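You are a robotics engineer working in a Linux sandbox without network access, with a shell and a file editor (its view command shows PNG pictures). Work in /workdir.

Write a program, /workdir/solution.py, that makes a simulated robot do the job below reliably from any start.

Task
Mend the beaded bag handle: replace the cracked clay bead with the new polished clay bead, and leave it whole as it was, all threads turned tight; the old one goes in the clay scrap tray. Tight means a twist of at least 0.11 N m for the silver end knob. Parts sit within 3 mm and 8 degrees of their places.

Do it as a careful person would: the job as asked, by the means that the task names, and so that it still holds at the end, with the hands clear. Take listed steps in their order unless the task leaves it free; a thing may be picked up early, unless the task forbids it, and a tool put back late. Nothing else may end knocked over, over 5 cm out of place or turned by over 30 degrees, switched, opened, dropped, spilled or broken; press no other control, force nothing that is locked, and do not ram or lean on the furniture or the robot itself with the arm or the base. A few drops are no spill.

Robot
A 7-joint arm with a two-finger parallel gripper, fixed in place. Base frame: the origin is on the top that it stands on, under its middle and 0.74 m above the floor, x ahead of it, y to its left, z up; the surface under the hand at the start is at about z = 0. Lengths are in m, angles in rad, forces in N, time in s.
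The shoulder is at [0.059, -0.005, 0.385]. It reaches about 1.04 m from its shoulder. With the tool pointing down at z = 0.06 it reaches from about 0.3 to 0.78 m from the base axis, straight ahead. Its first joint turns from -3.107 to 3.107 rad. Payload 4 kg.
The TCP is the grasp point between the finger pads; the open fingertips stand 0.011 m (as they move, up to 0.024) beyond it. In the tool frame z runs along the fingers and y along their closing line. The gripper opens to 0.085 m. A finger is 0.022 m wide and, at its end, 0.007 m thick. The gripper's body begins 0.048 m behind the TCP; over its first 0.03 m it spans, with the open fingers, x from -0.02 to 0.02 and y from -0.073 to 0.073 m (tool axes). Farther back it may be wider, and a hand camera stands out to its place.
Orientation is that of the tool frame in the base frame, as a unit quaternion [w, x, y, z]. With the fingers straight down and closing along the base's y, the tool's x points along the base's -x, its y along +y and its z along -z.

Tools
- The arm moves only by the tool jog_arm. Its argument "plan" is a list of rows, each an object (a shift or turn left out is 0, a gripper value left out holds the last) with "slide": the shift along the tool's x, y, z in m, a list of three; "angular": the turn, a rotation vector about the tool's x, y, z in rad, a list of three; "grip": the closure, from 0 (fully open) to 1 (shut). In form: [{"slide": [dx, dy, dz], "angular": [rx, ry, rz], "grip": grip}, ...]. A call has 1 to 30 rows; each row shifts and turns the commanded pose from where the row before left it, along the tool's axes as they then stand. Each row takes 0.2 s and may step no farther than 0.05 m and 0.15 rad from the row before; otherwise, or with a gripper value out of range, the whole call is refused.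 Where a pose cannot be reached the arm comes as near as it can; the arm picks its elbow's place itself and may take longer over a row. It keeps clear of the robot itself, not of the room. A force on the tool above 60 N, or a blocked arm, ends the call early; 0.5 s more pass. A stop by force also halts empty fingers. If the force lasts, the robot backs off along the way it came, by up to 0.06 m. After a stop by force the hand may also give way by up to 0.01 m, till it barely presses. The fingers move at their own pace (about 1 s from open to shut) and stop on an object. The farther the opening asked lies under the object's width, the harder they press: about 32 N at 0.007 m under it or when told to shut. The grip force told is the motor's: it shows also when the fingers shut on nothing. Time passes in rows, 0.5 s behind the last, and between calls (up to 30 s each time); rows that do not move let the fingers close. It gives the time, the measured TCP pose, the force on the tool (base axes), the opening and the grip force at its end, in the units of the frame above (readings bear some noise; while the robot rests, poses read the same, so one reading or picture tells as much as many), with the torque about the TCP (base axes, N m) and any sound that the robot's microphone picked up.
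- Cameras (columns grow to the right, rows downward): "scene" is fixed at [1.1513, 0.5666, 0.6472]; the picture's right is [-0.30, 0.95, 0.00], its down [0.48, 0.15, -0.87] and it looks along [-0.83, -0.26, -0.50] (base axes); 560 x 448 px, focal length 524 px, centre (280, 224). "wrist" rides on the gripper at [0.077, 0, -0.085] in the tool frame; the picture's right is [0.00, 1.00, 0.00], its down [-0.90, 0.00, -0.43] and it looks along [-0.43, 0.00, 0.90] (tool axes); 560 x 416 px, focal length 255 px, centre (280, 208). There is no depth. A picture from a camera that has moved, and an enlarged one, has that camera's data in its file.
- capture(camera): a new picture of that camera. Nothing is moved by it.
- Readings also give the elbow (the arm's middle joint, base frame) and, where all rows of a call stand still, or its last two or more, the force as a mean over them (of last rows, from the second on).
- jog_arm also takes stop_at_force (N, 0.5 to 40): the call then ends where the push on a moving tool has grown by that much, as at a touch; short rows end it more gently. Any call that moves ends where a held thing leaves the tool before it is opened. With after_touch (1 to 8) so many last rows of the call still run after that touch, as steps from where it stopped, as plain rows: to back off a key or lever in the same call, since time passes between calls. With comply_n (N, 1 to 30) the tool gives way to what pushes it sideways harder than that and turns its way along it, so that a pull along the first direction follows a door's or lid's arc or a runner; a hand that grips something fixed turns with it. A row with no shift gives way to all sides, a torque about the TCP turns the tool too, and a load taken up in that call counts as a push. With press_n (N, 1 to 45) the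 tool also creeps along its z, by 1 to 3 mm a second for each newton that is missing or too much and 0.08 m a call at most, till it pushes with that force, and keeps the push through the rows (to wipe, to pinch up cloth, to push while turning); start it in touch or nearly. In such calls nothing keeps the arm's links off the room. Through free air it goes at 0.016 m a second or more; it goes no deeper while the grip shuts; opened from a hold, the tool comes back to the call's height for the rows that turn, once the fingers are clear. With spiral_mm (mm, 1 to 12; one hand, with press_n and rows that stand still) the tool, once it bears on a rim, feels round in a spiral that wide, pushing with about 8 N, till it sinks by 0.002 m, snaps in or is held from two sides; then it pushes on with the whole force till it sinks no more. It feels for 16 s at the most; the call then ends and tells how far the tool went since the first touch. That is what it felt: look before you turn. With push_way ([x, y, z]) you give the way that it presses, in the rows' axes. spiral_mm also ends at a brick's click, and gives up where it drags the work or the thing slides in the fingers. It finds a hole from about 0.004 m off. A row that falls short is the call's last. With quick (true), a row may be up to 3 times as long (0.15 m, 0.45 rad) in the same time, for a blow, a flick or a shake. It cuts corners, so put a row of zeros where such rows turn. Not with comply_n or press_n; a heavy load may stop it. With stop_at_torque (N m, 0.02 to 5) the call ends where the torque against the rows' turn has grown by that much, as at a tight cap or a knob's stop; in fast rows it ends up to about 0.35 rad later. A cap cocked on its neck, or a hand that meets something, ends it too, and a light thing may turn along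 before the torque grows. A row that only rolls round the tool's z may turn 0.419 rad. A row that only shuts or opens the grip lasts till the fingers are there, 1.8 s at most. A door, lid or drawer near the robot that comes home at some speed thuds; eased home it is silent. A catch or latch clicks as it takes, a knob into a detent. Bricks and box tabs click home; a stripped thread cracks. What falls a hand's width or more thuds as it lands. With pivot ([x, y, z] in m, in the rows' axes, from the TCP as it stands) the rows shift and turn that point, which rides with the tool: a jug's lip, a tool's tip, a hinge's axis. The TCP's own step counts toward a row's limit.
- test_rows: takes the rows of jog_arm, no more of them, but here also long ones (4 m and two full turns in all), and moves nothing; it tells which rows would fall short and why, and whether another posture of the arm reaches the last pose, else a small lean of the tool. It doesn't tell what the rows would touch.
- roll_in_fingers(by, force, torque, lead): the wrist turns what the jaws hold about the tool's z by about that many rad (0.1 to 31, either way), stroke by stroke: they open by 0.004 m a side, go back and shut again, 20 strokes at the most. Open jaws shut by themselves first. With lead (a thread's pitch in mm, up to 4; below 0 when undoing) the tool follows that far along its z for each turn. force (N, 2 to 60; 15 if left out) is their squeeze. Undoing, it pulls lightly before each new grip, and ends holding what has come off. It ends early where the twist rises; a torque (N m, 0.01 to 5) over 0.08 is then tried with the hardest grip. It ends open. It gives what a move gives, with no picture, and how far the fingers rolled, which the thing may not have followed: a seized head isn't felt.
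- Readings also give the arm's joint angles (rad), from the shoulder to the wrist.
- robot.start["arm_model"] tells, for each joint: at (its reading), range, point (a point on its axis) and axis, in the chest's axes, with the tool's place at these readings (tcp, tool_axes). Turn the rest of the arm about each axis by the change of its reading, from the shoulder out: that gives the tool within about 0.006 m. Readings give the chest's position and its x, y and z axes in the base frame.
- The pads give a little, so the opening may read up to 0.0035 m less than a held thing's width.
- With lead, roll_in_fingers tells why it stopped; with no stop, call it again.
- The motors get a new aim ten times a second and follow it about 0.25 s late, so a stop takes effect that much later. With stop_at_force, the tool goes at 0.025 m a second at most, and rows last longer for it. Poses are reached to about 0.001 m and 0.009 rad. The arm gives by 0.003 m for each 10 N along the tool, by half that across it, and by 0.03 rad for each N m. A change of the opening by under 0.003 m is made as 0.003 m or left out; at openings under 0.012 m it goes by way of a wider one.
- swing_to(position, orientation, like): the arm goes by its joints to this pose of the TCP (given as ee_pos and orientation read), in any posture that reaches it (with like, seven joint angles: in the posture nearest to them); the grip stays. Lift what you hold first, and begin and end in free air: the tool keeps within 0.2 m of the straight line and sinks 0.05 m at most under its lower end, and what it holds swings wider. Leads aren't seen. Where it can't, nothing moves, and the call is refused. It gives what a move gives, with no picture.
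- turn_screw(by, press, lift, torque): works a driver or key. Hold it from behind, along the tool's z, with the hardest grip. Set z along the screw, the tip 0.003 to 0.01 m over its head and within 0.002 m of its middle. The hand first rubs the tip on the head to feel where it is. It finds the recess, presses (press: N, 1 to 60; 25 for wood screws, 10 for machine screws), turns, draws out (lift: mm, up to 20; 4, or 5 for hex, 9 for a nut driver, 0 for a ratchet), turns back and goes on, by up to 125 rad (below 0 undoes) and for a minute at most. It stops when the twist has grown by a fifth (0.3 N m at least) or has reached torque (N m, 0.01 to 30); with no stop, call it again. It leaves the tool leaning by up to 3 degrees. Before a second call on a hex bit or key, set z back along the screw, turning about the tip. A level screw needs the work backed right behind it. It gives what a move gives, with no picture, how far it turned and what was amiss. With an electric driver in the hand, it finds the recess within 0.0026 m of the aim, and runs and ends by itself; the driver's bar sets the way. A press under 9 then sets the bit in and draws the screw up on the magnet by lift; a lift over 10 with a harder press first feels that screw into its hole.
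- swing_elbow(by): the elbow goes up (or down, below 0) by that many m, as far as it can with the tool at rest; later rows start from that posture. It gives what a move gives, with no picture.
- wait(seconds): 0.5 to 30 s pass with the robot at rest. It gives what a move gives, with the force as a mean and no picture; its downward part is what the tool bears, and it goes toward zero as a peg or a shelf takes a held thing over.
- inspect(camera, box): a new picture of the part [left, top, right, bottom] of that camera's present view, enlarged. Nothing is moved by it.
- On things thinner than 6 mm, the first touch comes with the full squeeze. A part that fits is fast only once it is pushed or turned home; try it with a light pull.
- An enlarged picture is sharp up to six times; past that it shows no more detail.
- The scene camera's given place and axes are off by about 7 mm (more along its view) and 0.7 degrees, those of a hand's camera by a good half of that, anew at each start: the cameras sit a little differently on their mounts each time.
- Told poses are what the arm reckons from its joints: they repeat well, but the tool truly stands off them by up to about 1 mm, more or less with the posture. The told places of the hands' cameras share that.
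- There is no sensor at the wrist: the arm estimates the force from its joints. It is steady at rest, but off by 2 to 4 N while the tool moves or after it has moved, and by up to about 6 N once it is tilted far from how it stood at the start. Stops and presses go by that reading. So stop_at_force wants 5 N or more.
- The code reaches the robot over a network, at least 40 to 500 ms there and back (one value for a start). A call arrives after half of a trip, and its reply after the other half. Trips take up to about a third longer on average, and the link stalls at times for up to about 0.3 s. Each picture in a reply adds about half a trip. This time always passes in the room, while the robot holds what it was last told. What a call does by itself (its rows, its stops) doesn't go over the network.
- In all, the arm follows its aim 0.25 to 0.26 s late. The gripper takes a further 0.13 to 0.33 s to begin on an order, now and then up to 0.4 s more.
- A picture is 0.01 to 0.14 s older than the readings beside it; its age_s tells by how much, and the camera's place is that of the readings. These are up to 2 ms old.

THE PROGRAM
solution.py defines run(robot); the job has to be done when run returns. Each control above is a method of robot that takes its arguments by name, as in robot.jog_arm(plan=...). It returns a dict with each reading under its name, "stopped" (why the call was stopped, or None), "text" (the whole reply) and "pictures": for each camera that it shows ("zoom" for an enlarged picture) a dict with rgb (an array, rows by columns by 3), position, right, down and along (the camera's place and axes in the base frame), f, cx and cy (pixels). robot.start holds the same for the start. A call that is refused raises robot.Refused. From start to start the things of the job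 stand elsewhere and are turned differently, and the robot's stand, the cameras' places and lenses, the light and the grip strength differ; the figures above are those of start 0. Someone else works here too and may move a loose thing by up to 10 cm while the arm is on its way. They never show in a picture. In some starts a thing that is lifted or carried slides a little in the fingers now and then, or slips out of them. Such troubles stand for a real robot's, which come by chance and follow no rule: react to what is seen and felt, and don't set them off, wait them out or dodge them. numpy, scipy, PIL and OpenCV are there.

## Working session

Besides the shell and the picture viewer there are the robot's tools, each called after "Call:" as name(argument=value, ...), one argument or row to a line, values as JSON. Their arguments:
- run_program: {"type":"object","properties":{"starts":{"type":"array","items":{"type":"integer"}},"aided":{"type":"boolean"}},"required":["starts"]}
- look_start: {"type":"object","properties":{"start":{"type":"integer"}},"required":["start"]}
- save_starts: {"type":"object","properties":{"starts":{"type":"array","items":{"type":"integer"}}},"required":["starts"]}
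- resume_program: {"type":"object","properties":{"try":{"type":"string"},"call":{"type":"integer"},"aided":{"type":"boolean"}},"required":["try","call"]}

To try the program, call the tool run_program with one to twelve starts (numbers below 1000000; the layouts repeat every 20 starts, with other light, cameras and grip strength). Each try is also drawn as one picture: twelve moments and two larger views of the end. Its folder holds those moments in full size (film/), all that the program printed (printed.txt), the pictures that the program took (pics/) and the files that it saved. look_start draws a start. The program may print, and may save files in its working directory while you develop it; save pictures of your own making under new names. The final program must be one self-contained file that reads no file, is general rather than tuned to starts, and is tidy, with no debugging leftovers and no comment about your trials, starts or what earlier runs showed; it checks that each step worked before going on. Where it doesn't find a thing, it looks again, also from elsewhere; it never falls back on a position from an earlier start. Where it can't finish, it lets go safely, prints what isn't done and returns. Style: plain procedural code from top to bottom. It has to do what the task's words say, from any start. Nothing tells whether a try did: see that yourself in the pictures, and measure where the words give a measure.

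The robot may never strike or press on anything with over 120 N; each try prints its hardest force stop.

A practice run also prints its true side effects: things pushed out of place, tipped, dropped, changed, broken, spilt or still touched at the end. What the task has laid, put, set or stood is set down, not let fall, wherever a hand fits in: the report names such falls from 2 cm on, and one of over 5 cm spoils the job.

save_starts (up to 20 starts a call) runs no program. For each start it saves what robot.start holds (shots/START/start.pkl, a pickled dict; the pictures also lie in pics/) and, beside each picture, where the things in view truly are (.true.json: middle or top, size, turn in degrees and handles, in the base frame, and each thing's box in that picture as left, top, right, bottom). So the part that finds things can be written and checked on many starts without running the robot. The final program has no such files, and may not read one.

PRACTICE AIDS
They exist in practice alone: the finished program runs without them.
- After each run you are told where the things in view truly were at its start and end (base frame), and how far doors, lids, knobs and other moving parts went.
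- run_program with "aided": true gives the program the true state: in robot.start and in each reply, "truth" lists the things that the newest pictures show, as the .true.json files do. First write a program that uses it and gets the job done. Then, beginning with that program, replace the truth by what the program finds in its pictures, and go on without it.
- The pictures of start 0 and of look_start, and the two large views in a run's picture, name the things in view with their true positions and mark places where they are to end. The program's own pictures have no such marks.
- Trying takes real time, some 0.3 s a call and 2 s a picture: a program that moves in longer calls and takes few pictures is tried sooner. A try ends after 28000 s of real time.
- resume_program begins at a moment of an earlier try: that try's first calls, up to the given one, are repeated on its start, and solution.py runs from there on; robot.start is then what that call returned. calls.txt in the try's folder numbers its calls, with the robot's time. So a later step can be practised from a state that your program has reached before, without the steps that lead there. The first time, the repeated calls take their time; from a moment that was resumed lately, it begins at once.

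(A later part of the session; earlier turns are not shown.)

View /workdir/tmp/m_scene_0.png

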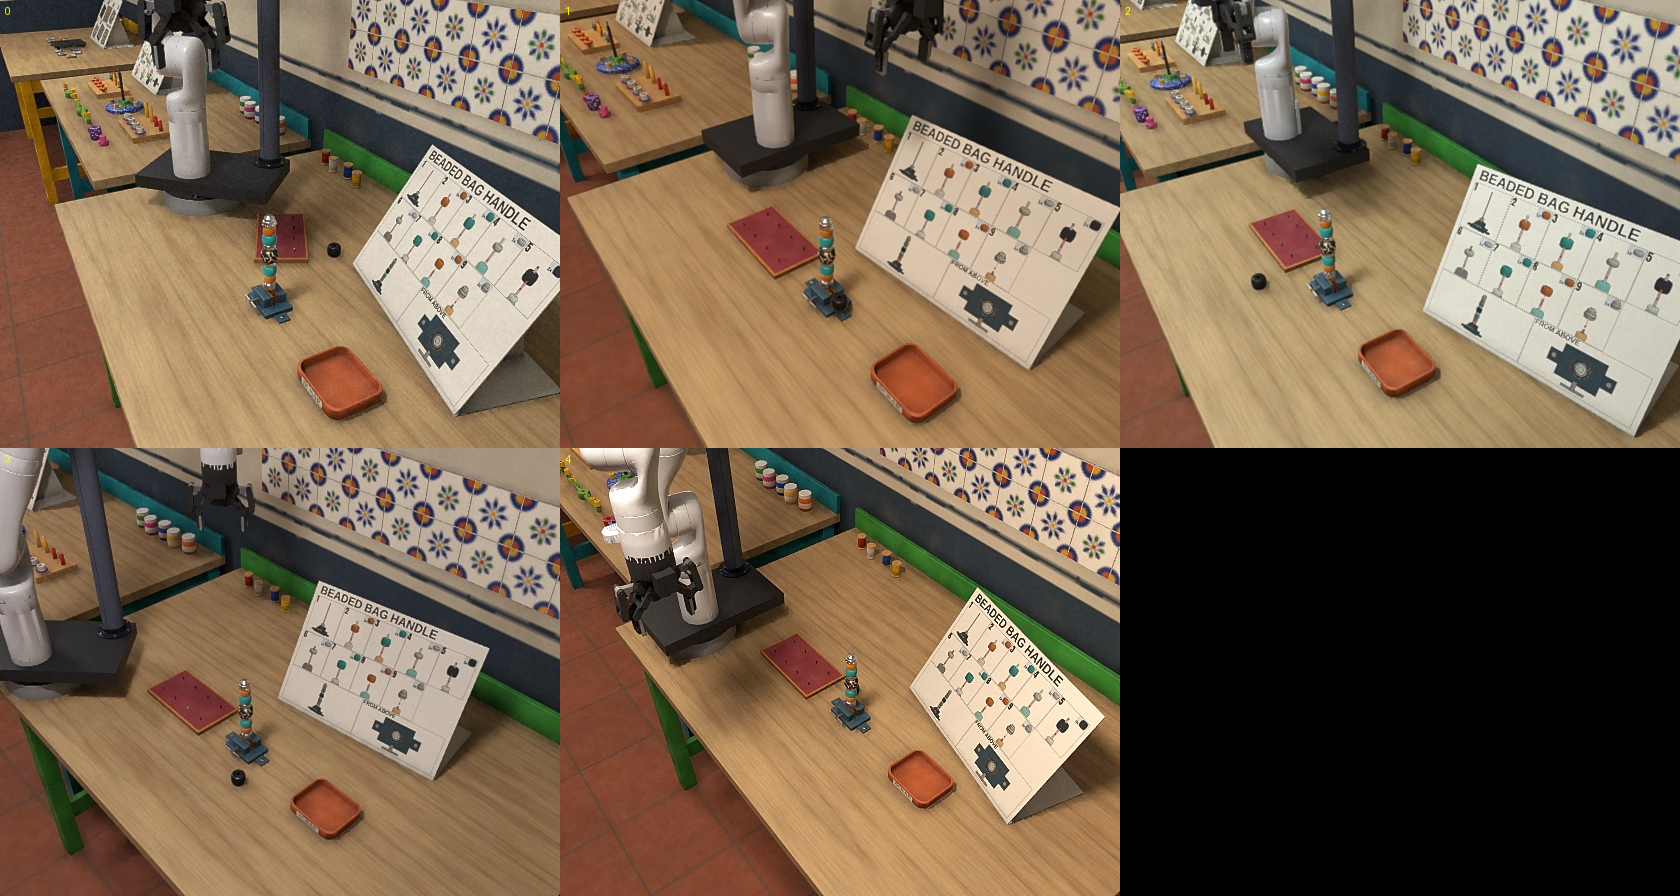

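View /workdir/tmp/m_scene_1.png

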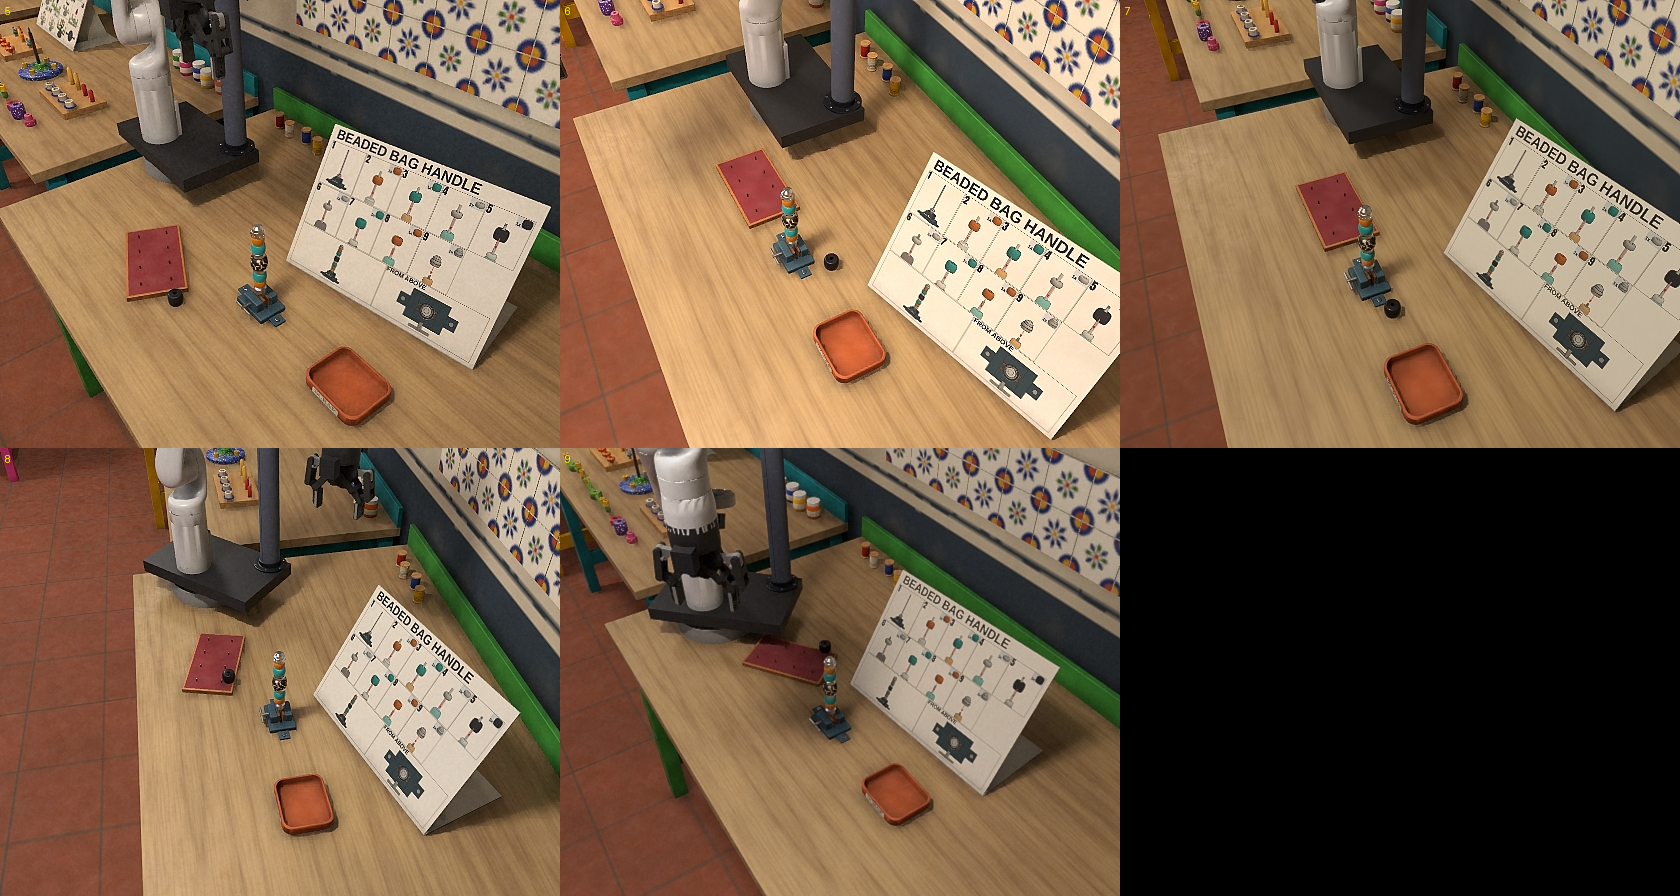

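View /workdir/tmp/m_scene_2.png

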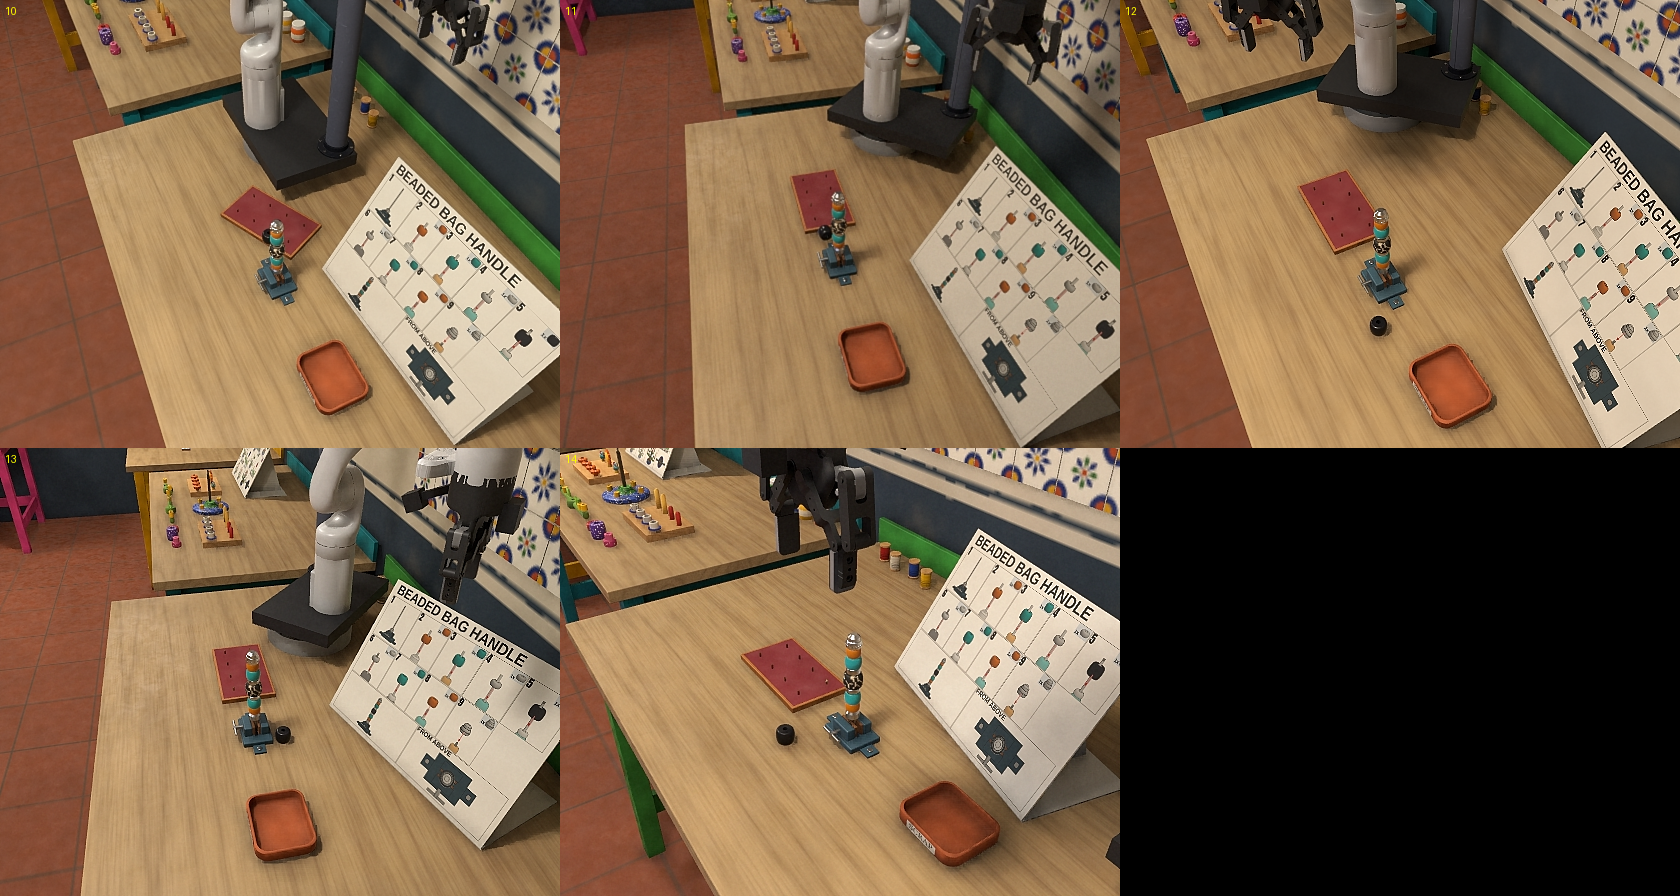

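View /workdir/tmp/m_scene_3.png

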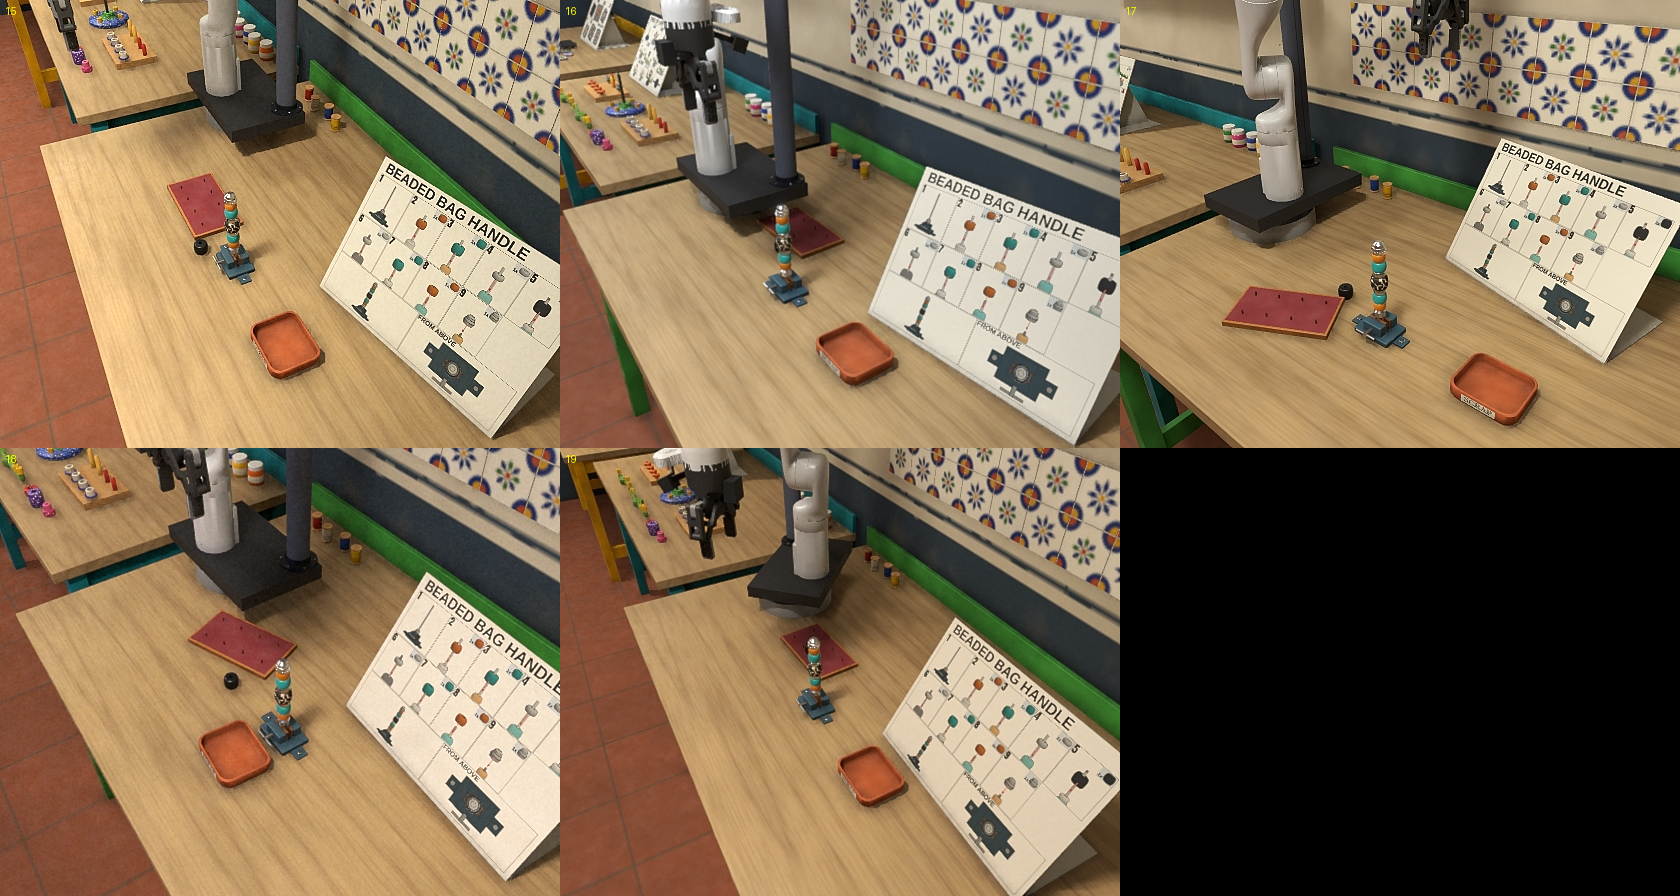

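```bash
cd /workdir; cat > lib0.py <<'E'
import numpy as np
from scipy.spatial.transform import Rotation as Rot
def rot(r):
    w,x,y,z=r['orientation']; return Rot.from_quat([x,y,z,w]).as_matrix()
def quat(R):
    x,y,z,w=Rot.from_matrix(R).as_quat(); return [w,x,y,z]
def down(yaw,tilt=0):
    return (Rot.from_euler('z',yaw)*Rot.from_euler('y',np.pi+tilt)).as_matrix()
def proj(p,X):
    d=np.asarray(X)-np.asarray(p['position']); z=d@np.asarray(p['along'])
    return np.stack([p['cx']+p['f']*(d@np.asarray(p['right']))/z,p['cy']+p['f']*(d@np.asarray(p['down']))/z],-1)
def go(robot,r,P,R=None,grip=None,step=0.04,**kw):
    p0=np.array(r['ee_pos']);R0=rot(r)
    if R is None:R=R0
    rv=Rot.from_matrix(R0.T@R).as_rotvec()
    n=int(max(1,np.ceil(np.linalg.norm(P-p0)/step),np.ceil(np.linalg.norm(rv)/0.14)))
    rows=[];Rc=R0
    for i in range(n):
        row={'slide':(Rc.T@(P-p0)/n).tolist(),'angular':(rv/n).tolist()}
        if grip is not None:row['grip']=grip
        rows.append(row);Rc=Rc@Rot.from_rotvec(rv/n).as_matrix()
    for i in range(0,n,30): r=robot.jog_arm(plan=rows[i:i+30],**kw)
    return r
E
cat lib0.py > solution.py; cat >> solution.py <<'E'
def run(robot):
    r=robot.start
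    T={t['name']:t for t in r['truth']}
    print(r['truth'])
    sc=r['pictures']['scene']
    K=np.array(T['silver end knob']['centre'])
    def zoom(cam,pic,X,h):
        u,v=proj(pic,X); return robot.inspect(camera=cam,box=[int(u-h),int(v-h*.8),int(u+h),int(v+h*.8)])
    z=zoom('scene',sc,K-[0,0,.09],70)
    print({k:(v if k!='rgb' else v.shape) for k,v in z['pictures']['zoom'].items()}); print(z['text'])
    robot.inspect(camera='scene',box=[330,120,560,300])
    robot.inspect(camera='scene',box=[310,240,500,380])
    zoom('scene',sc,T['polished clay bead']['centre'],45)
    r=go(robot,r,K+[0,0,.1],down(0))
    print(r['text'], r['pictures'].keys())
    r=go(robot,r,K+[0,0,.04],down(0))
    c=robot.capture(camera='wrist')
    zoom('wrist',c['pictures']['wrist'],K,50)
    r=go(robot,r,K+[0.08,0,.04],down(0))
    c=robot.capture(camera='wrist')
    zoom('wrist',c['pictures']['wrist'],K,50)
    r=go(robot,r,K+[-0.03,0,.04],down(0))
    r=go(robot,r,K+[-0.08,0,-.02],down(0))
    c=robot.capture(camera='wrist')
    zoom('wrist',c['pictures']['wrist'],K-[0,0,.05],90)
    r=go(robot,r,K+[-0.08,0,.05],down(0))
    r=go(robot,r,np.array([.27,-.15,.24]),down(0))
    r=go(robot,r,np.array([.27,-.15,.12]),down(0))
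    c=robot.capture(camera='wrist')
    zoom('wrist',c['pictures']['wrist'],[.29,-.155,0.01],70)
    print(c['truth'])
E
```

```text
(no output)
```

Call:
run_program(
  starts=[1],
  aided=true,
)

```text
start 1: the program crashed; ended at 9 s after 15 calls; force stops 0; side effects: none; picture: runs/003_start1/film.png
truly, at the start (base frame, m): amber bead middle [0.5, -0.155, 0.064], turned 0.0 degrees; turquoise bead middle [0.5, -0.155, 0.082], turned 0.0 degrees; silver spacer bead middle [0.5, -0.155, 0.097], turned 0.0 degrees; polished clay bead middle [0.538, -0.154, 0.025], turned 170.0 degrees; silver spacer bead middle [0.5, -0.155, 0.134], turned 0.0 degrees; turquoise bead middle [0.5, -0.155, 0.15], turned 0.0 degrees; amber bead middle [0.5, -0.155, 0.168], turned 0.0 degrees; silver end knob middle [0.5, -0.155, 0.187], turned 0.0 degrees; cracked clay bead middle [0.5, -0.155, 0.116], turned 0.0 degrees; handle scrap top [0.74, -0.155, 0.005], turned 0.0 degrees; leaflet middle [0.614, 0.094, 0.133], turned 6.0 degrees
truly, at the end (base frame, m): amber bead middle [0.5, -0.155, 0.064], turned 0.0 degrees; turquoise bead middle [0.5, -0.155, 0.082], turned 0.0 degrees; silver spacer bead middle [0.5, -0.155, 0.097], turned 0.0 degrees; polished clay bead middle [0.538, -0.154, 0.025], turned 170.0 degrees; silver spacer bead middle [0.5, -0.155, 0.134], turned 0.0 degrees; turquoise bead middle [0.5, -0.155, 0.15], turned 0.0 degrees; amber bead middle [0.5, -0.155, 0.168], turned 0.0 degrees; silver end knob middle [0.5, -0.155, 0.187], turned 0.0 degrees; cracked clay bead middle [0.5, -0.155, 0.116], turned 0.0 degrees; handle scrap top [0.74, -0.155, 0.005], turned 0.0 degrees; bead board middle [0.29, -0.15, 0.011], turned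 0.0 degrees; leaflet middle [0.614, 0.094, 0.133], turned 6.0 degrees; clay scrap tray middle [0.74, -0.155, 0.013], turned 0.0 degrees
': [0.023, 0.022, 0.011], 'yaw': 0.0, 'tilt': 0, 'foot_top_z': [0.129, 0.14]}, {'name': 'turquoise bead', 'centre': [0.5, -0.155, 0.15], 'size': [0.027, 0.025, 0.02], 'yaw': 0.0, 'tilt': 0, 'foot_top_z': [0.14, 0.16]}, {'name': 'amber bead', 'centre': [0.5, -0.155, 0.168], 'size': [0.024, 0.023, 0.016], 'yaw': 0.0, 'tilt': 0, 'foot_top_z': [0.16, 0.176]}, {'name': 'silver end knob', 'centre': [0.5, -0.155, 0.187], 'size': [0.025, 0.024, 0.023], 'yaw': 0.0, 'tilt': 0, 'foot_top_z': [0.176, 0.199]}, {'name': 'cracked clay bead', 'centre': [0.5, -0.155, 0.116], 'size': [0.032, 0.03, 0.026], 'yaw': 0.0, 'tilt': 0, 'foot_top_z': [0.103, 0.129]}, {'name': 'handle scrap', 'top': [0.74, -0.155, 0.005], 'size': [0.11, 0.09], 'yaw': 0.0}, {'name': 'leaflet', 'centre': [0.614, 0.094, 0.133], 'size': [0.42, 0.193, 0.265], 'yaw': 6.0, 'tilt': 0, 'foot_top_z': [0.0, 0.265]}]
{'position': array([ 1.0787, -0.5562,  0.7443]), 'right': array([0.5993, 0.8005, 0.    ]), 'down': array([ 0.4981, -0.3729, -0.7828]), 'along': array([-0.6266,  0.4691, -0.6223]), 'f': 2117.8, 'cx': 340.0, 'cy': 72.0, 'age_s': 0.046, 'rgb': (448, 560, 3)}
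4.00 times; it has an f, cx and cy of its own
t: 2.6
ee_pos: [0.5001, -0.1555, 0.2865]
orientation: [0.0, -0.001, 1.0, 0.002]
force: [-2.2, -0.9, 0.4]
moment: [0.15, -0.32, 0.01]
grip_width: 0.0852
grasp_force: 0.1
joint angles: [-0.939, 0.714, -1.019, 1.595, 0.635, 1.199, 2.934]
elbow: [0.2131, -0.224, 0.7061]
joints allow a turn about the tool's z of: [6.283, -0.524]
chest position: [0.0001, -0.0, 0.3847]
chest axes: [[1.0, 0.0, 0.0], [0.0, 1.0, 0.0], [0.0, 0.0, 1.0]] dict_keys([])
Traceback (most recent call last):
  File "solution.py", line 48, in run
    zoom('wrist',c['pictures']['wrist'],K-[0,0,.05],90)
    ~~~~^^^^^^^^^^^^^^^^^^^^^^^^^^^^^^^^^^^^^^^^^^^^^^^
  File "solution.py", line 31, in zoom
    u,v=proj(pic,X); return robot.inspect(camera=cam,box=[int(u-h),int(v-h*.8),int(u+h),int(v+h*.8)])
                            ~~~~~~~~~~~~~^^^^^^^^^^^^^^^^^^^^^^^^^^^^^^^^^^^^^^^^^^^^^^^^^^^^^^^^^^^^
Refused: 418 is not a number from 0 to 416
```

```bash
cd /workdir; ls runs/003_start1 runs/003_start1/*/; cat runs/003_start1/calls.txt; cat > tmp/sheet.py <<'E'
import sys,glob
from PIL import Image,ImageDraw
out=sys.argv[1]; cols=int(sys.argv[2]); fs=sys.argv[3:]
rows=(len(fs)+cols-1)//cols
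M=Image.new('RGB',(560*cols,448*rows))
for j,f in enumerate(fs):
    im=Image.open(f).convert('RGB'); im.thumbnail((560,448)); ImageDraw.Draw(im).text((5,5),f[-40:],fill='yellow'); M.paste(im,((j%cols)*560,(j//cols)*448))
M.save(out)
E
python3 tmp/sheet.py tmp/a.png 3 $(ls runs/003_start1/pics/*.png | tail -n +3)
```

```text
runs/003_start1:
calls.txt
film
film.png
pics
printed.txt
solution.py

runs/003_start1/film/:
00_0s.png
01_0s.png
02_0s.png
03_5s.png
04_5s.png
05_5s.png
06_5s.png
07_5s.png
08_5s.png
09_9s.png
10_9s.png
11_9s.png

runs/003_start1/pics/:
000_scene.json
000_scene.png
000_wrist.json
000_wrist.png
001_zoom.json
001_zoom.png
002_zoom.json
002_zoom.png
003_zoom.json
003_zoom.png
004_zoom.json
004_zoom.png
007_wrist.json
007_wrist.png
008_zoom.json
008_zoom.png
011_wrist.json
011_wrist.png
012_zoom.json
012_zoom.png
015_wrist.json
015_wrist.png
1 0.1 s inspect
2 0.3 s inspect
3 0.5 s inspect
4 0.7 s inspect
5 2.6 s jog_arm
6 3.8 s jog_arm
7 3.9 s capture
8 4.1 s inspect
9 5.4 s jog_arm
10 5.5 s capture
11 5.7 s inspect
12 7.8 s jog_arm
13 8.8 s jog_arm
14 8.9 s capture
```

View /workdir/tmp/a.png

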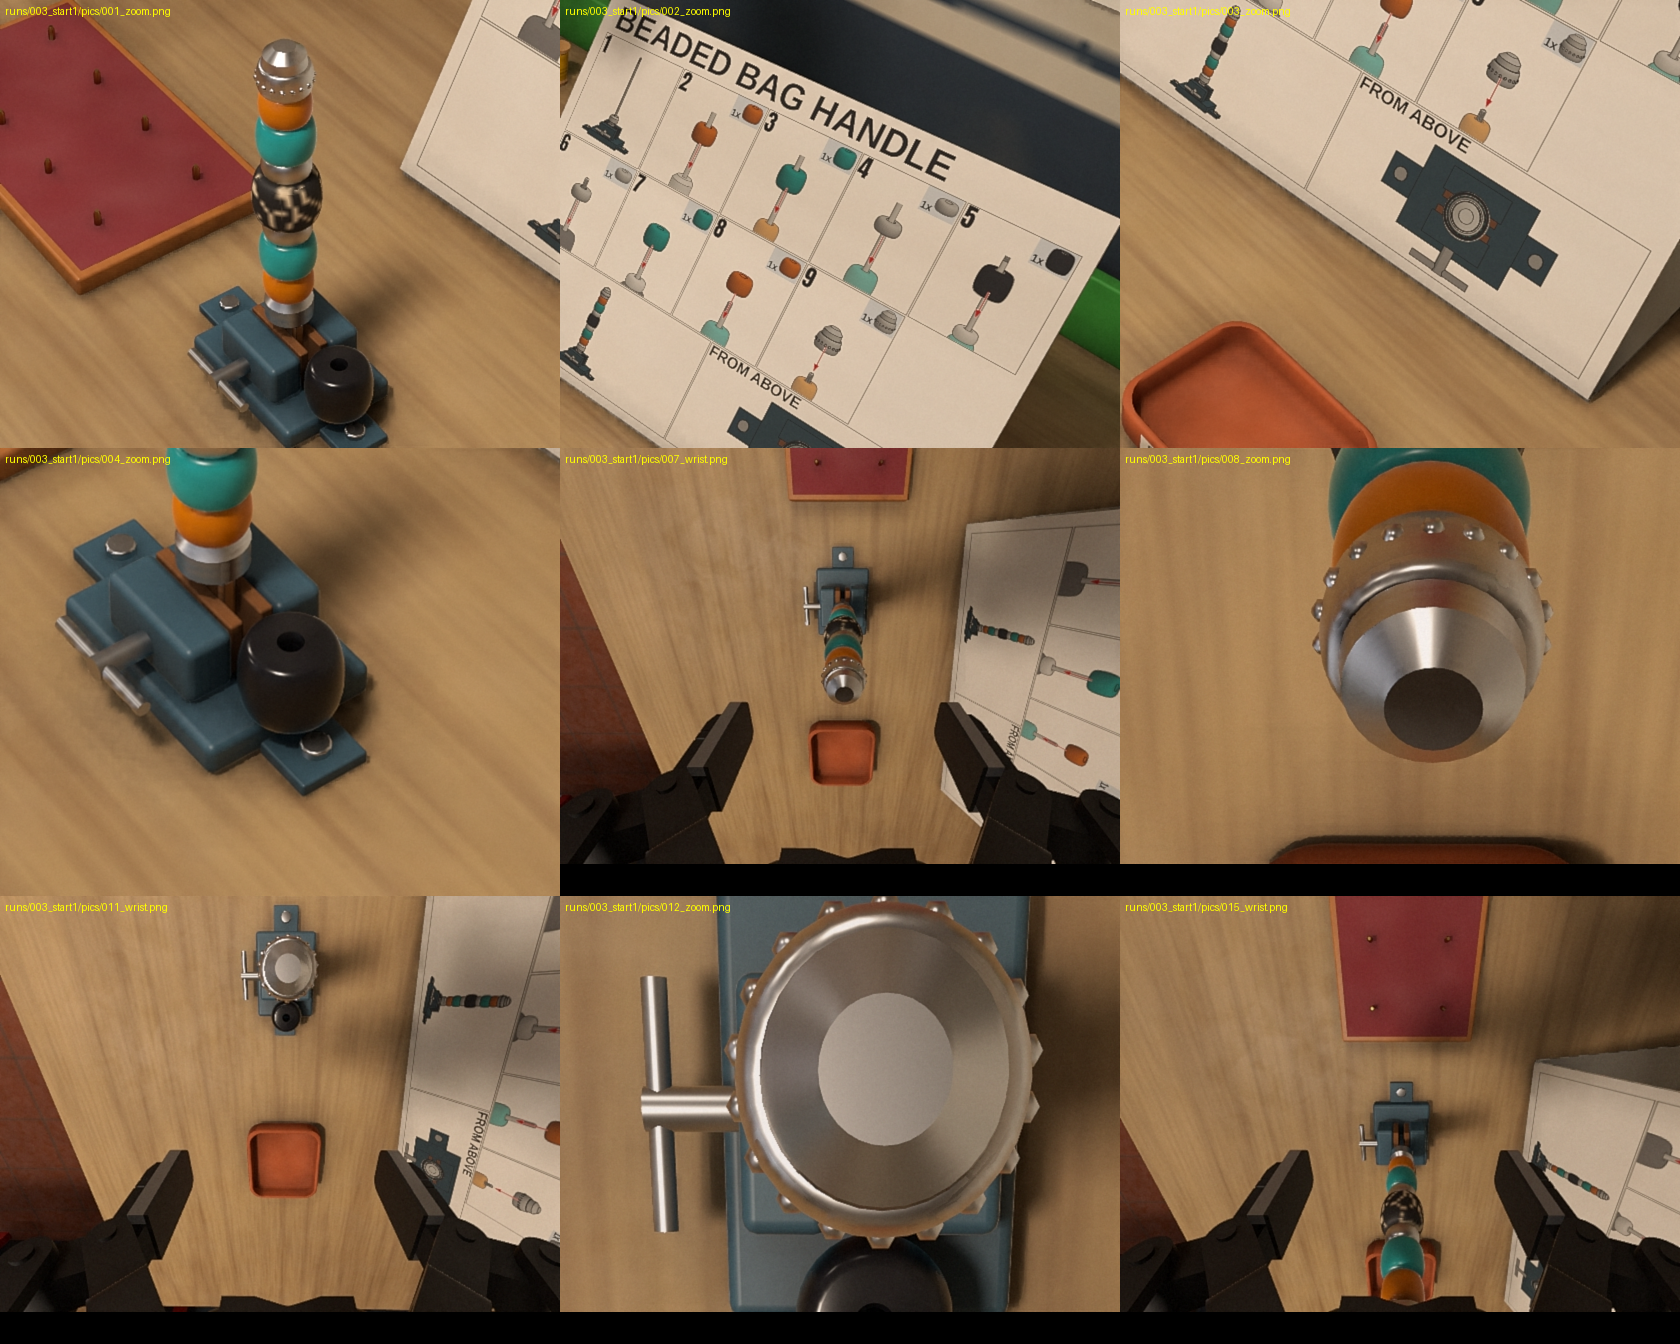

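```bash
cd /workdir; cat >> lib0.py <<'E'
def zoom(robot,cam,pic,X,h):
    u,v=proj(pic,X); H,W=pic['rgb'].shape[:2]; hv=h*H/W
    u=np.clip(u,h,W-h); v=np.clip(v,hv,H-hv)
    return robot.inspect(camera=cam,box=[int(u-h),int(v-hv),int(u+h),int(v+hv)])
def G(w): return float(np.clip(1-w/0.085,0,1))
def brief(tag,r):
    print(tag,'|',' ; '.join(l for l in r['text'].split('\n') if not l.startswith(('chest','elbow','joint a','truth'))))
def tr(r,names):
    for t in r.get('truth',[]):
        if any(n in t['name'] for n in names): print('   T',t['name'],t.get('centre'),t.get('yaw'),t.get('tilt'))
E
cat lib0.py > solution.py; cat >> solution.py <<'E'
def run(robot):
    r=robot.start
    T={t['name']:t for t in r['truth']}
    sc=r['pictures']['scene']
    K=np.array(T['silver end knob']['centre']); A=K*[1,1,0]
    r=go(robot,r,A+[0,0,.26],down(0.6),grip=G(.045))
    r=go(robot,r,A+[0,0,.202],down(0.6),step=.01)
    brief('at',r)
    z=zoom(robot,'scene',sc,K,47)
    c=robot.capture(camera='wrist')
    for i in range(4):
        r=robot.roll_in_fingers(by=-6.28,lead=-1.5)
        brief('roll',r); print(r.keys())
        z=zoom(robot,'scene',sc,K,47); tr(z,['knob'])
        if r['grip_width']<.027: break
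    r=go(robot,r,np.array(r['ee_pos'])+[0,0,.03],step=.005)
    brief('up',r)
    z=zoom(robot,'scene',sc,K,47); tr(z,['knob'])
    c=robot.capture(camera='wrist')
    zoom(robot,'wrist',c['pictures']['wrist'],A+[0,0,.195],70)
E
```

```text
(no output)
```

Call:
run_program(
  starts=[17],
  aided=true,
)

```text
start 17: the program ran to its end; ended at 181 s after 16 calls; force stops 0; side effects: none; picture: runs/004_start17/film.png
truly, at the start (base frame, m): amber bead middle [0.5, -0.155, 0.064], turned 0.0 degrees; turquoise bead middle [0.5, -0.155, 0.082], turned 0.0 degrees; silver spacer bead middle [0.5, -0.155, 0.097], turned 0.0 degrees; polished clay bead middle [0.374, -0.116, 0.013], turned 83.0 degrees; silver spacer bead middle [0.5, -0.155, 0.134], turned 0.0 degrees; turquoise bead middle [0.5, -0.155, 0.15], turned 0.0 degrees; amber bead middle [0.5, -0.155, 0.168], turned 0.0 degrees; silver end knob middle [0.5, -0.155, 0.187], turned 0.0 degrees; cracked clay bead middle [0.5, -0.155, 0.116], turned 0.0 degrees; handle scrap top [0.74, -0.155, 0.005], turned 0.0 degrees
truly, at the end (base frame, m): amber bead middle [0.5, -0.155, 0.064], turned 0.0 degrees; turquoise bead middle [0.5, -0.155, 0.082], turned 0.0 degrees; silver spacer bead middle [0.5, -0.155, 0.097], turned 0.0 degrees; polished clay bead middle [0.374, -0.116, 0.013], turned 83.0 degrees; silver spacer bead middle [0.5, -0.155, 0.134], turned 0.0 degrees; turquoise bead middle [0.5, -0.155, 0.15], turned 0.0 degrees; amber bead middle [0.5, -0.155, 0.168], turned 0.0 degrees; silver end knob middle [0.5, -0.155, 0.19], turned -2.0 degrees; cracked clay bead middle [0.5, -0.155, 0.116], turned 0.0 degrees; handle scrap top [0.74, -0.155, 0.005], turned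 0.0 degrees; bead board middle [0.318, -0.23, 0.011], turned 27.0 degrees; clay scrap tray middle [0.74, -0.155, 0.013], turned 0.0 degrees; leaflet middle [0.684, 0.168, 0.133], turned -15.0 degrees
ol's z of: [6.283, 0.0]
roll | t: 55.9 ; ee_pos: [0.4998, -0.1548, 0.1964] ; orientation: [0.0, 0.955, 0.297, -0.006] ; force: [0.9, 1.8, 1.0] ; mean force: [0.9, 1.72, 1.05] ; moment: [-0.2, 0.11, -0.25] ; grip_width: 0.0364 ; grasp_force: 0.0 ; fingers rolled: -6.283 ; strokes: 4
dict_keys(['stopped', 'text', 't', 'ee_pos', 'orientation', 'force', 'mean force', 'moment', 'grip_width', 'grasp_force', 'joint angles', 'elbow', 'chest position', 'chest axes', 'fingers rolled', 'strokes', 'truth', 'pictures'])
   T silver end knob [0.5, -0.155, 0.188] -2.0 0
roll | t: 95.7 ; ee_pos: [0.5003, -0.1545, 0.1979] ; orientation: [-0.002, 0.955, 0.297, -0.006] ; force: [-0.7, -1.1, 0.5] ; mean force: [-0.75, -1.03, 0.57] ; moment: [0.22, 0.06, -0.08] ; grip_width: 0.0356 ; grasp_force: 0.0 ; fingers rolled: -6.283 ; strokes: 4
dict_keys(['stopped', 'text', 't', 'ee_pos', 'orientation', 'force', 'mean force', 'moment', 'grip_width', 'grasp_force', 'joint angles', 'elbow', 'chest position', 'chest axes', 'fingers rolled', 'strokes', 'truth', 'pictures'])
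   T silver end knob [0.5, -0.155, 0.189] -2.0 0
roll | t: 137.0 ; ee_pos: [0.4998, -0.1549, 0.1998] ; orientation: [-0.001, 0.955, 0.298, -0.006] ; force: [-0.7, -0.5, -0.1] ; mean force: [-0.71, -0.36, -0.11] ; moment: [0.02, -0.15, -0.16] ; grip_width: 0.0356 ; grasp_force: 0.2 ; fingers rolled: -6.283 ; strokes: 4
dict_keys(['stopped', 'text', 't', 'ee_pos', 'orientation', 'force', 'mean force', 'moment', 'grip_width', 'grasp_force', 'joint angles', 'elbow', 'chest position', 'chest axes', 'fingers rolled', 'strokes', 'truth', 'pictures'])
   T silver end knob [0.5, -0.155, 0.19] -2.0 0
roll | t: 177.5 ; ee_pos: [0.4999, -0.1547, 0.2014] ; orientation: [0.0, 0.954, 0.299, -0.004] ; force: [-0.8, -1.3, 0.0] ; mean force: [-0.81, -1.32, 0.08] ; moment: [0.34, -0.03, -0.27] ; grip_width: 0.0356 ; grasp_force: 0.2 ; fingers rolled: -6.283 ; strokes: 4
dict_keys(['stopped', 'text', 't', 'ee_pos', 'orientation', 'force', 'mean force', 'moment', 'grip_width', 'grasp_force', 'joint angles', 'elbow', 'chest position', 'chest axes', 'fingers rolled', 'strokes', 'truth', 'pictures'])
   T silver end knob [0.5, -0.155, 0.19] -2.0 0
up | t: 179.7 ; ee_pos: [0.5005, -0.1549, 0.2314] ; orientation: [0.0, 0.954, 0.299, -0.004] ; force: [1.2, -0.5, -0.6] ; moment: [0.03, 0.32, -0.24] ; grip_width: 0.0356 ; grasp_force: 0.0 ; joints allow a turn about the tool's z of: [4.887, -3.142]
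   T silver end knob [0.5, -0.155, 0.19] -2.0 0
```

View /workdir/tmp/a.png

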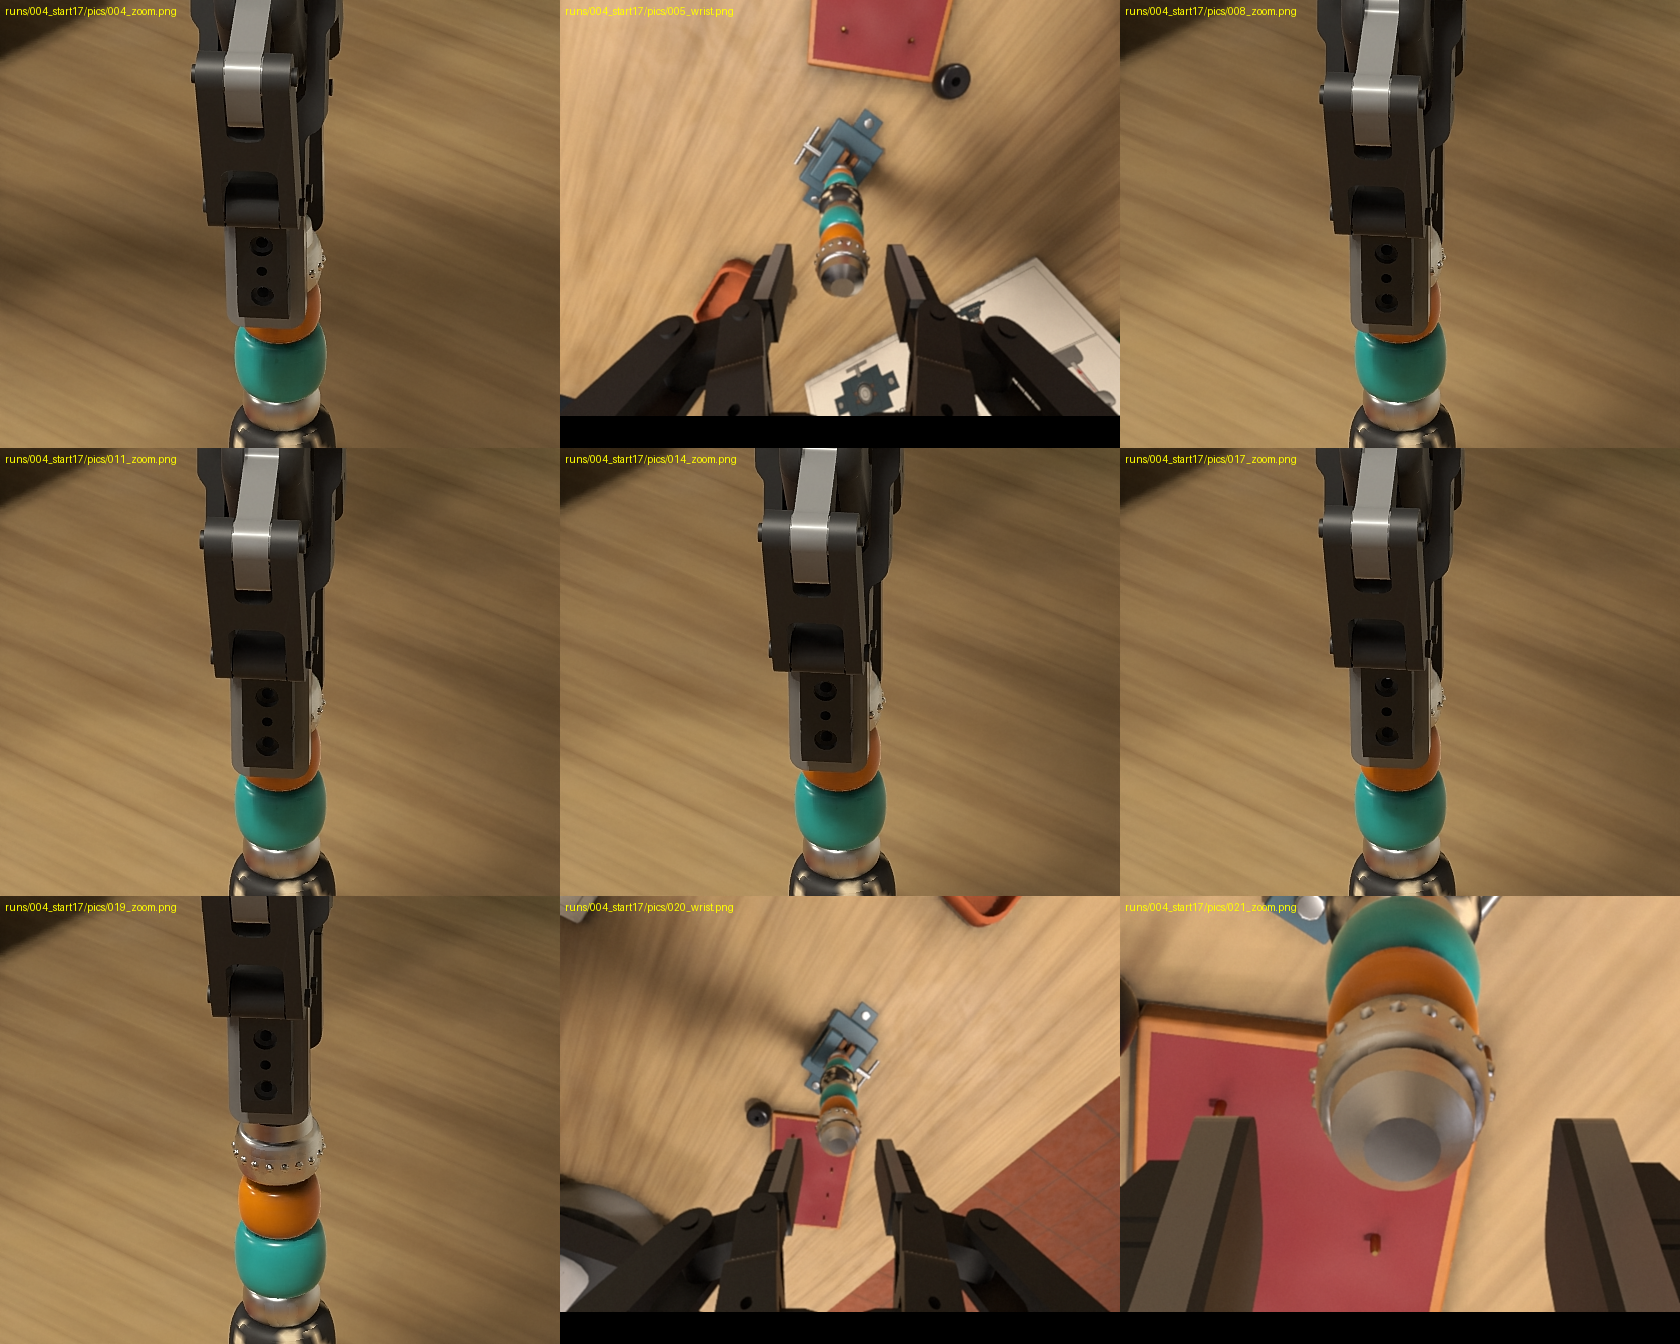

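```bash
cd /workdir; cat runs/004_start17/calls.txt | tr '\n' ';'; cat lib0.py > solution.py; cat >> solution.py <<'E'
def run(robot):
    r=robot.start
    A=np.array([.5,-.155,0]);K=A+[0,0,.187]
    sc=robot.capture(camera='scene')['pictures']['scene']
    for i in range(6):
        r=robot.roll_in_fingers(by=-6.28,lead=-0.8)
        brief('roll',r); print(r['stopped'])
        z=zoom(robot,'scene',sc,K,47); tr(z,['knob'])
        if r['grip_width']<.027: break
    r=go(robot,r,np.array(r['ee_pos'])+[0,0,.03],step=.005)
    brief('up',r)
    z=zoom(robot,'scene',sc,K,47); tr(z,['knob'])
    c=robot.capture(camera='wrist')
    zoom(robot,'wrist',c['pictures']['wrist'],A+[0,0,.195],70)
E
```

```text
1 3.3 s jog_arm;2 6.0 s jog_arm;3 6.2 s inspect;4 6.5 s capture;5 55.9 s roll_in_fingers;6 56.1 s inspect;7 95.7 s roll_in_fingers;8 95.9 s inspect;9 137.0 s roll_in_fingers;10 137.2 s inspect;11 177.5 s roll_in_fingers;12 177.7 s inspect;13 179.7 s jog_arm;14 179.9 s inspect;15 180.2 s capture;16 180.6 s inspect;
```

Call:
resume_program(
  try="runs/004_start17",
  call=12,
  aided=true,
)

```text
start 17: the program ran to its end; ended at 271 s after 11 calls; force stops 0; side effects: handle knob is still touched; picture: runs/005_start17/film.png
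truly, at the start (base frame, m): amber bead middle [0.5, -0.155, 0.064], turned 0.0 degrees; turquoise bead middle [0.5, -0.155, 0.082], turned 0.0 degrees; silver spacer bead middle [0.5, -0.155, 0.097], turned 0.0 degrees; polished clay bead middle [0.374, -0.116, 0.013], turned 83.0 degrees; silver spacer bead middle [0.5, -0.155, 0.134], turned 0.0 degrees; turquoise bead middle [0.5, -0.155, 0.15], turned 0.0 degrees; amber bead middle [0.5, -0.155, 0.168], turned 0.0 degrees; silver end knob middle [0.5, -0.155, 0.187], turned 0.0 degrees; cracked clay bead middle [0.5, -0.155, 0.116], turned 0.0 degrees; handle scrap top [0.74, -0.155, 0.005], turned 0.0 degrees
truly, at the end (base frame, m): amber bead middle [0.5, -0.155, 0.064], turned 0.0 degrees; turquoise bead middle [0.5, -0.155, 0.082], turned 0.0 degrees; silver spacer bead middle [0.5, -0.155, 0.097], turned 0.0 degrees; polished clay bead middle [0.374, -0.116, 0.013], turned 83.0 degrees; silver spacer bead middle [0.5, -0.155, 0.134], turned 0.0 degrees; turquoise bead middle [0.5, -0.155, 0.15], turned 0.0 degrees; amber bead middle [0.5, -0.155, 0.168], turned 0.0 degrees; silver end knob middle [0.5, -0.155, 0.228], turned 157.0 degrees; cracked clay bead middle [0.5, -0.155, 0.116], turned 0.0 degrees; handle scrap top [0.74, -0.155, 0.005], turned 0.0 degrees; bead board middle [0.318, -0.23, 0.011], turned 27.0 degrees; clay scrap tray middle [0.74, -0.155, 0.013], turned 0.0 degrees; leaflet middle [0.684, 0.168, 0.133], turned -15.0 degrees
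roll | t: 217.7 ; ee_pos: [0.5002, -0.1545, 0.2023] ; orientation: [-0.002, 0.955, 0.296, -0.004] ; force: [-0.1, -0.6, -0.7] ; mean force: [-0.26, -0.57, -0.69] ; moment: [0.24, 0.08, -0.17] ; grip_width: 0.0356 ; grasp_force: 0.0 ; fingers rolled: -6.283 ; strokes: 4
None
   T silver end knob [0.5, -0.155, 0.191] -2.0 0
roll | t: 257.9 ; ee_pos: [0.5004, -0.1546, 0.203] ; orientation: [-0.003, 0.956, 0.293, -0.005] ; force: [-0.2, -2.2, -0.4] ; mean force: [-0.27, -2.2, -0.38] ; moment: [0.36, -0.15, -0.25] ; grip_width: 0.0356 ; grasp_force: 0.0 ; fingers rolled: -6.283 ; strokes: 4
None
   T silver end knob [0.5, -0.155, 0.192] -2.0 0
roll | t: 267.9 ; ee_pos: [0.4995, -0.1544, 0.2087] ; orientation: [-0.006, -0.121, 0.993, 0.004] ; force: [-2.2, -1.2, 0.2] ; moment: [0.32, -0.14, -0.2] ; grip_width: 0.0238 ; grasp_force: 21.9 ; fingers rolled: -2.793 ; strokes: 2 ; stopped: it has come off its thread and is still held
it has come off its thread and is still held
   T silver end knob [0.5, -0.155, 0.198] 157.0 1
up | t: 270.1 ; ee_pos: [0.4989, -0.155, 0.239] ; orientation: [-0.005, -0.121, 0.993, 0.004] ; force: [0.5, -2.2, 0.0] ; moment: [0.49, -0.06, -0.22] ; grip_width: 0.0238 ; grasp_force: 22.0 ; joints allow a turn about the tool's z of: [6.283, -0.349]
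   T silver end knob [0.5, -0.155, 0.228] 157.0 1
```

```bash
cd /workdir; R=$(ls -d runs/* | tail -1); echo $R; cat $R/printed.txt | cut -c1-600; python3 tmp/sheet.py tmp/a.png 3 $(ls $R/pics/*.png | tail -n 3)
```

```text
runs/005_start17
roll | t: 217.7 ; ee_pos: [0.5002, -0.1545, 0.2023] ; orientation: [-0.002, 0.955, 0.296, -0.004] ; force: [-0.1, -0.6, -0.7] ; mean force: [-0.26, -0.57, -0.69] ; moment: [0.24, 0.08, -0.17] ; grip_width: 0.0356 ; grasp_force: 0.0 ; fingers rolled: -6.283 ; strokes: 4
None
   T silver end knob [0.5, -0.155, 0.191] -2.0 0
roll | t: 257.9 ; ee_pos: [0.5004, -0.1546, 0.203] ; orientation: [-0.003, 0.956, 0.293, -0.005] ; force: [-0.2, -2.2, -0.4] ; mean force: [-0.27, -2.2, -0.38] ; moment: [0.36, -0.15, -0.25] ; grip_width: 0.0356 ; grasp_force: 0.0 ; fingers rolled: -6.283 ; strokes: 4
None
   T silver end knob [0.5, -0.155, 0.192] -2.0 0
roll | t: 267.9 ; ee_pos: [0.4995, -0.1544, 0.2087] ; orientation: [-0.006, -0.121, 0.993, 0.004] ; force: [-2.2, -1.2, 0.2] ; moment: [0.32, -0.14, -0.2] ; grip_width: 0.0238 ; grasp_force: 21.9 ; fingers rolled: -2.793 ; strokes: 2 ; stopped: it has come off its thread and is still held
it has come off its thread and is still held
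   T silver end knob [0.5, -0.155, 0.198] 157.0 1
up | t: 270.1 ; ee_pos: [0.4989, -0.155, 0.239] ; orientation: [-0.005, -0.121, 0.993, 0.004] ; force: [0.5, -2.2, 0.0] ; moment: [0.49, -0.06, -0.22] ; grip_width: 0.0238 ; grasp_force: 22.0 ; joints allow a turn about the tool's z of: [6.283, -0.349]
   T silver end knob [0.5, -0.155, 0.228] 157.0 1
```

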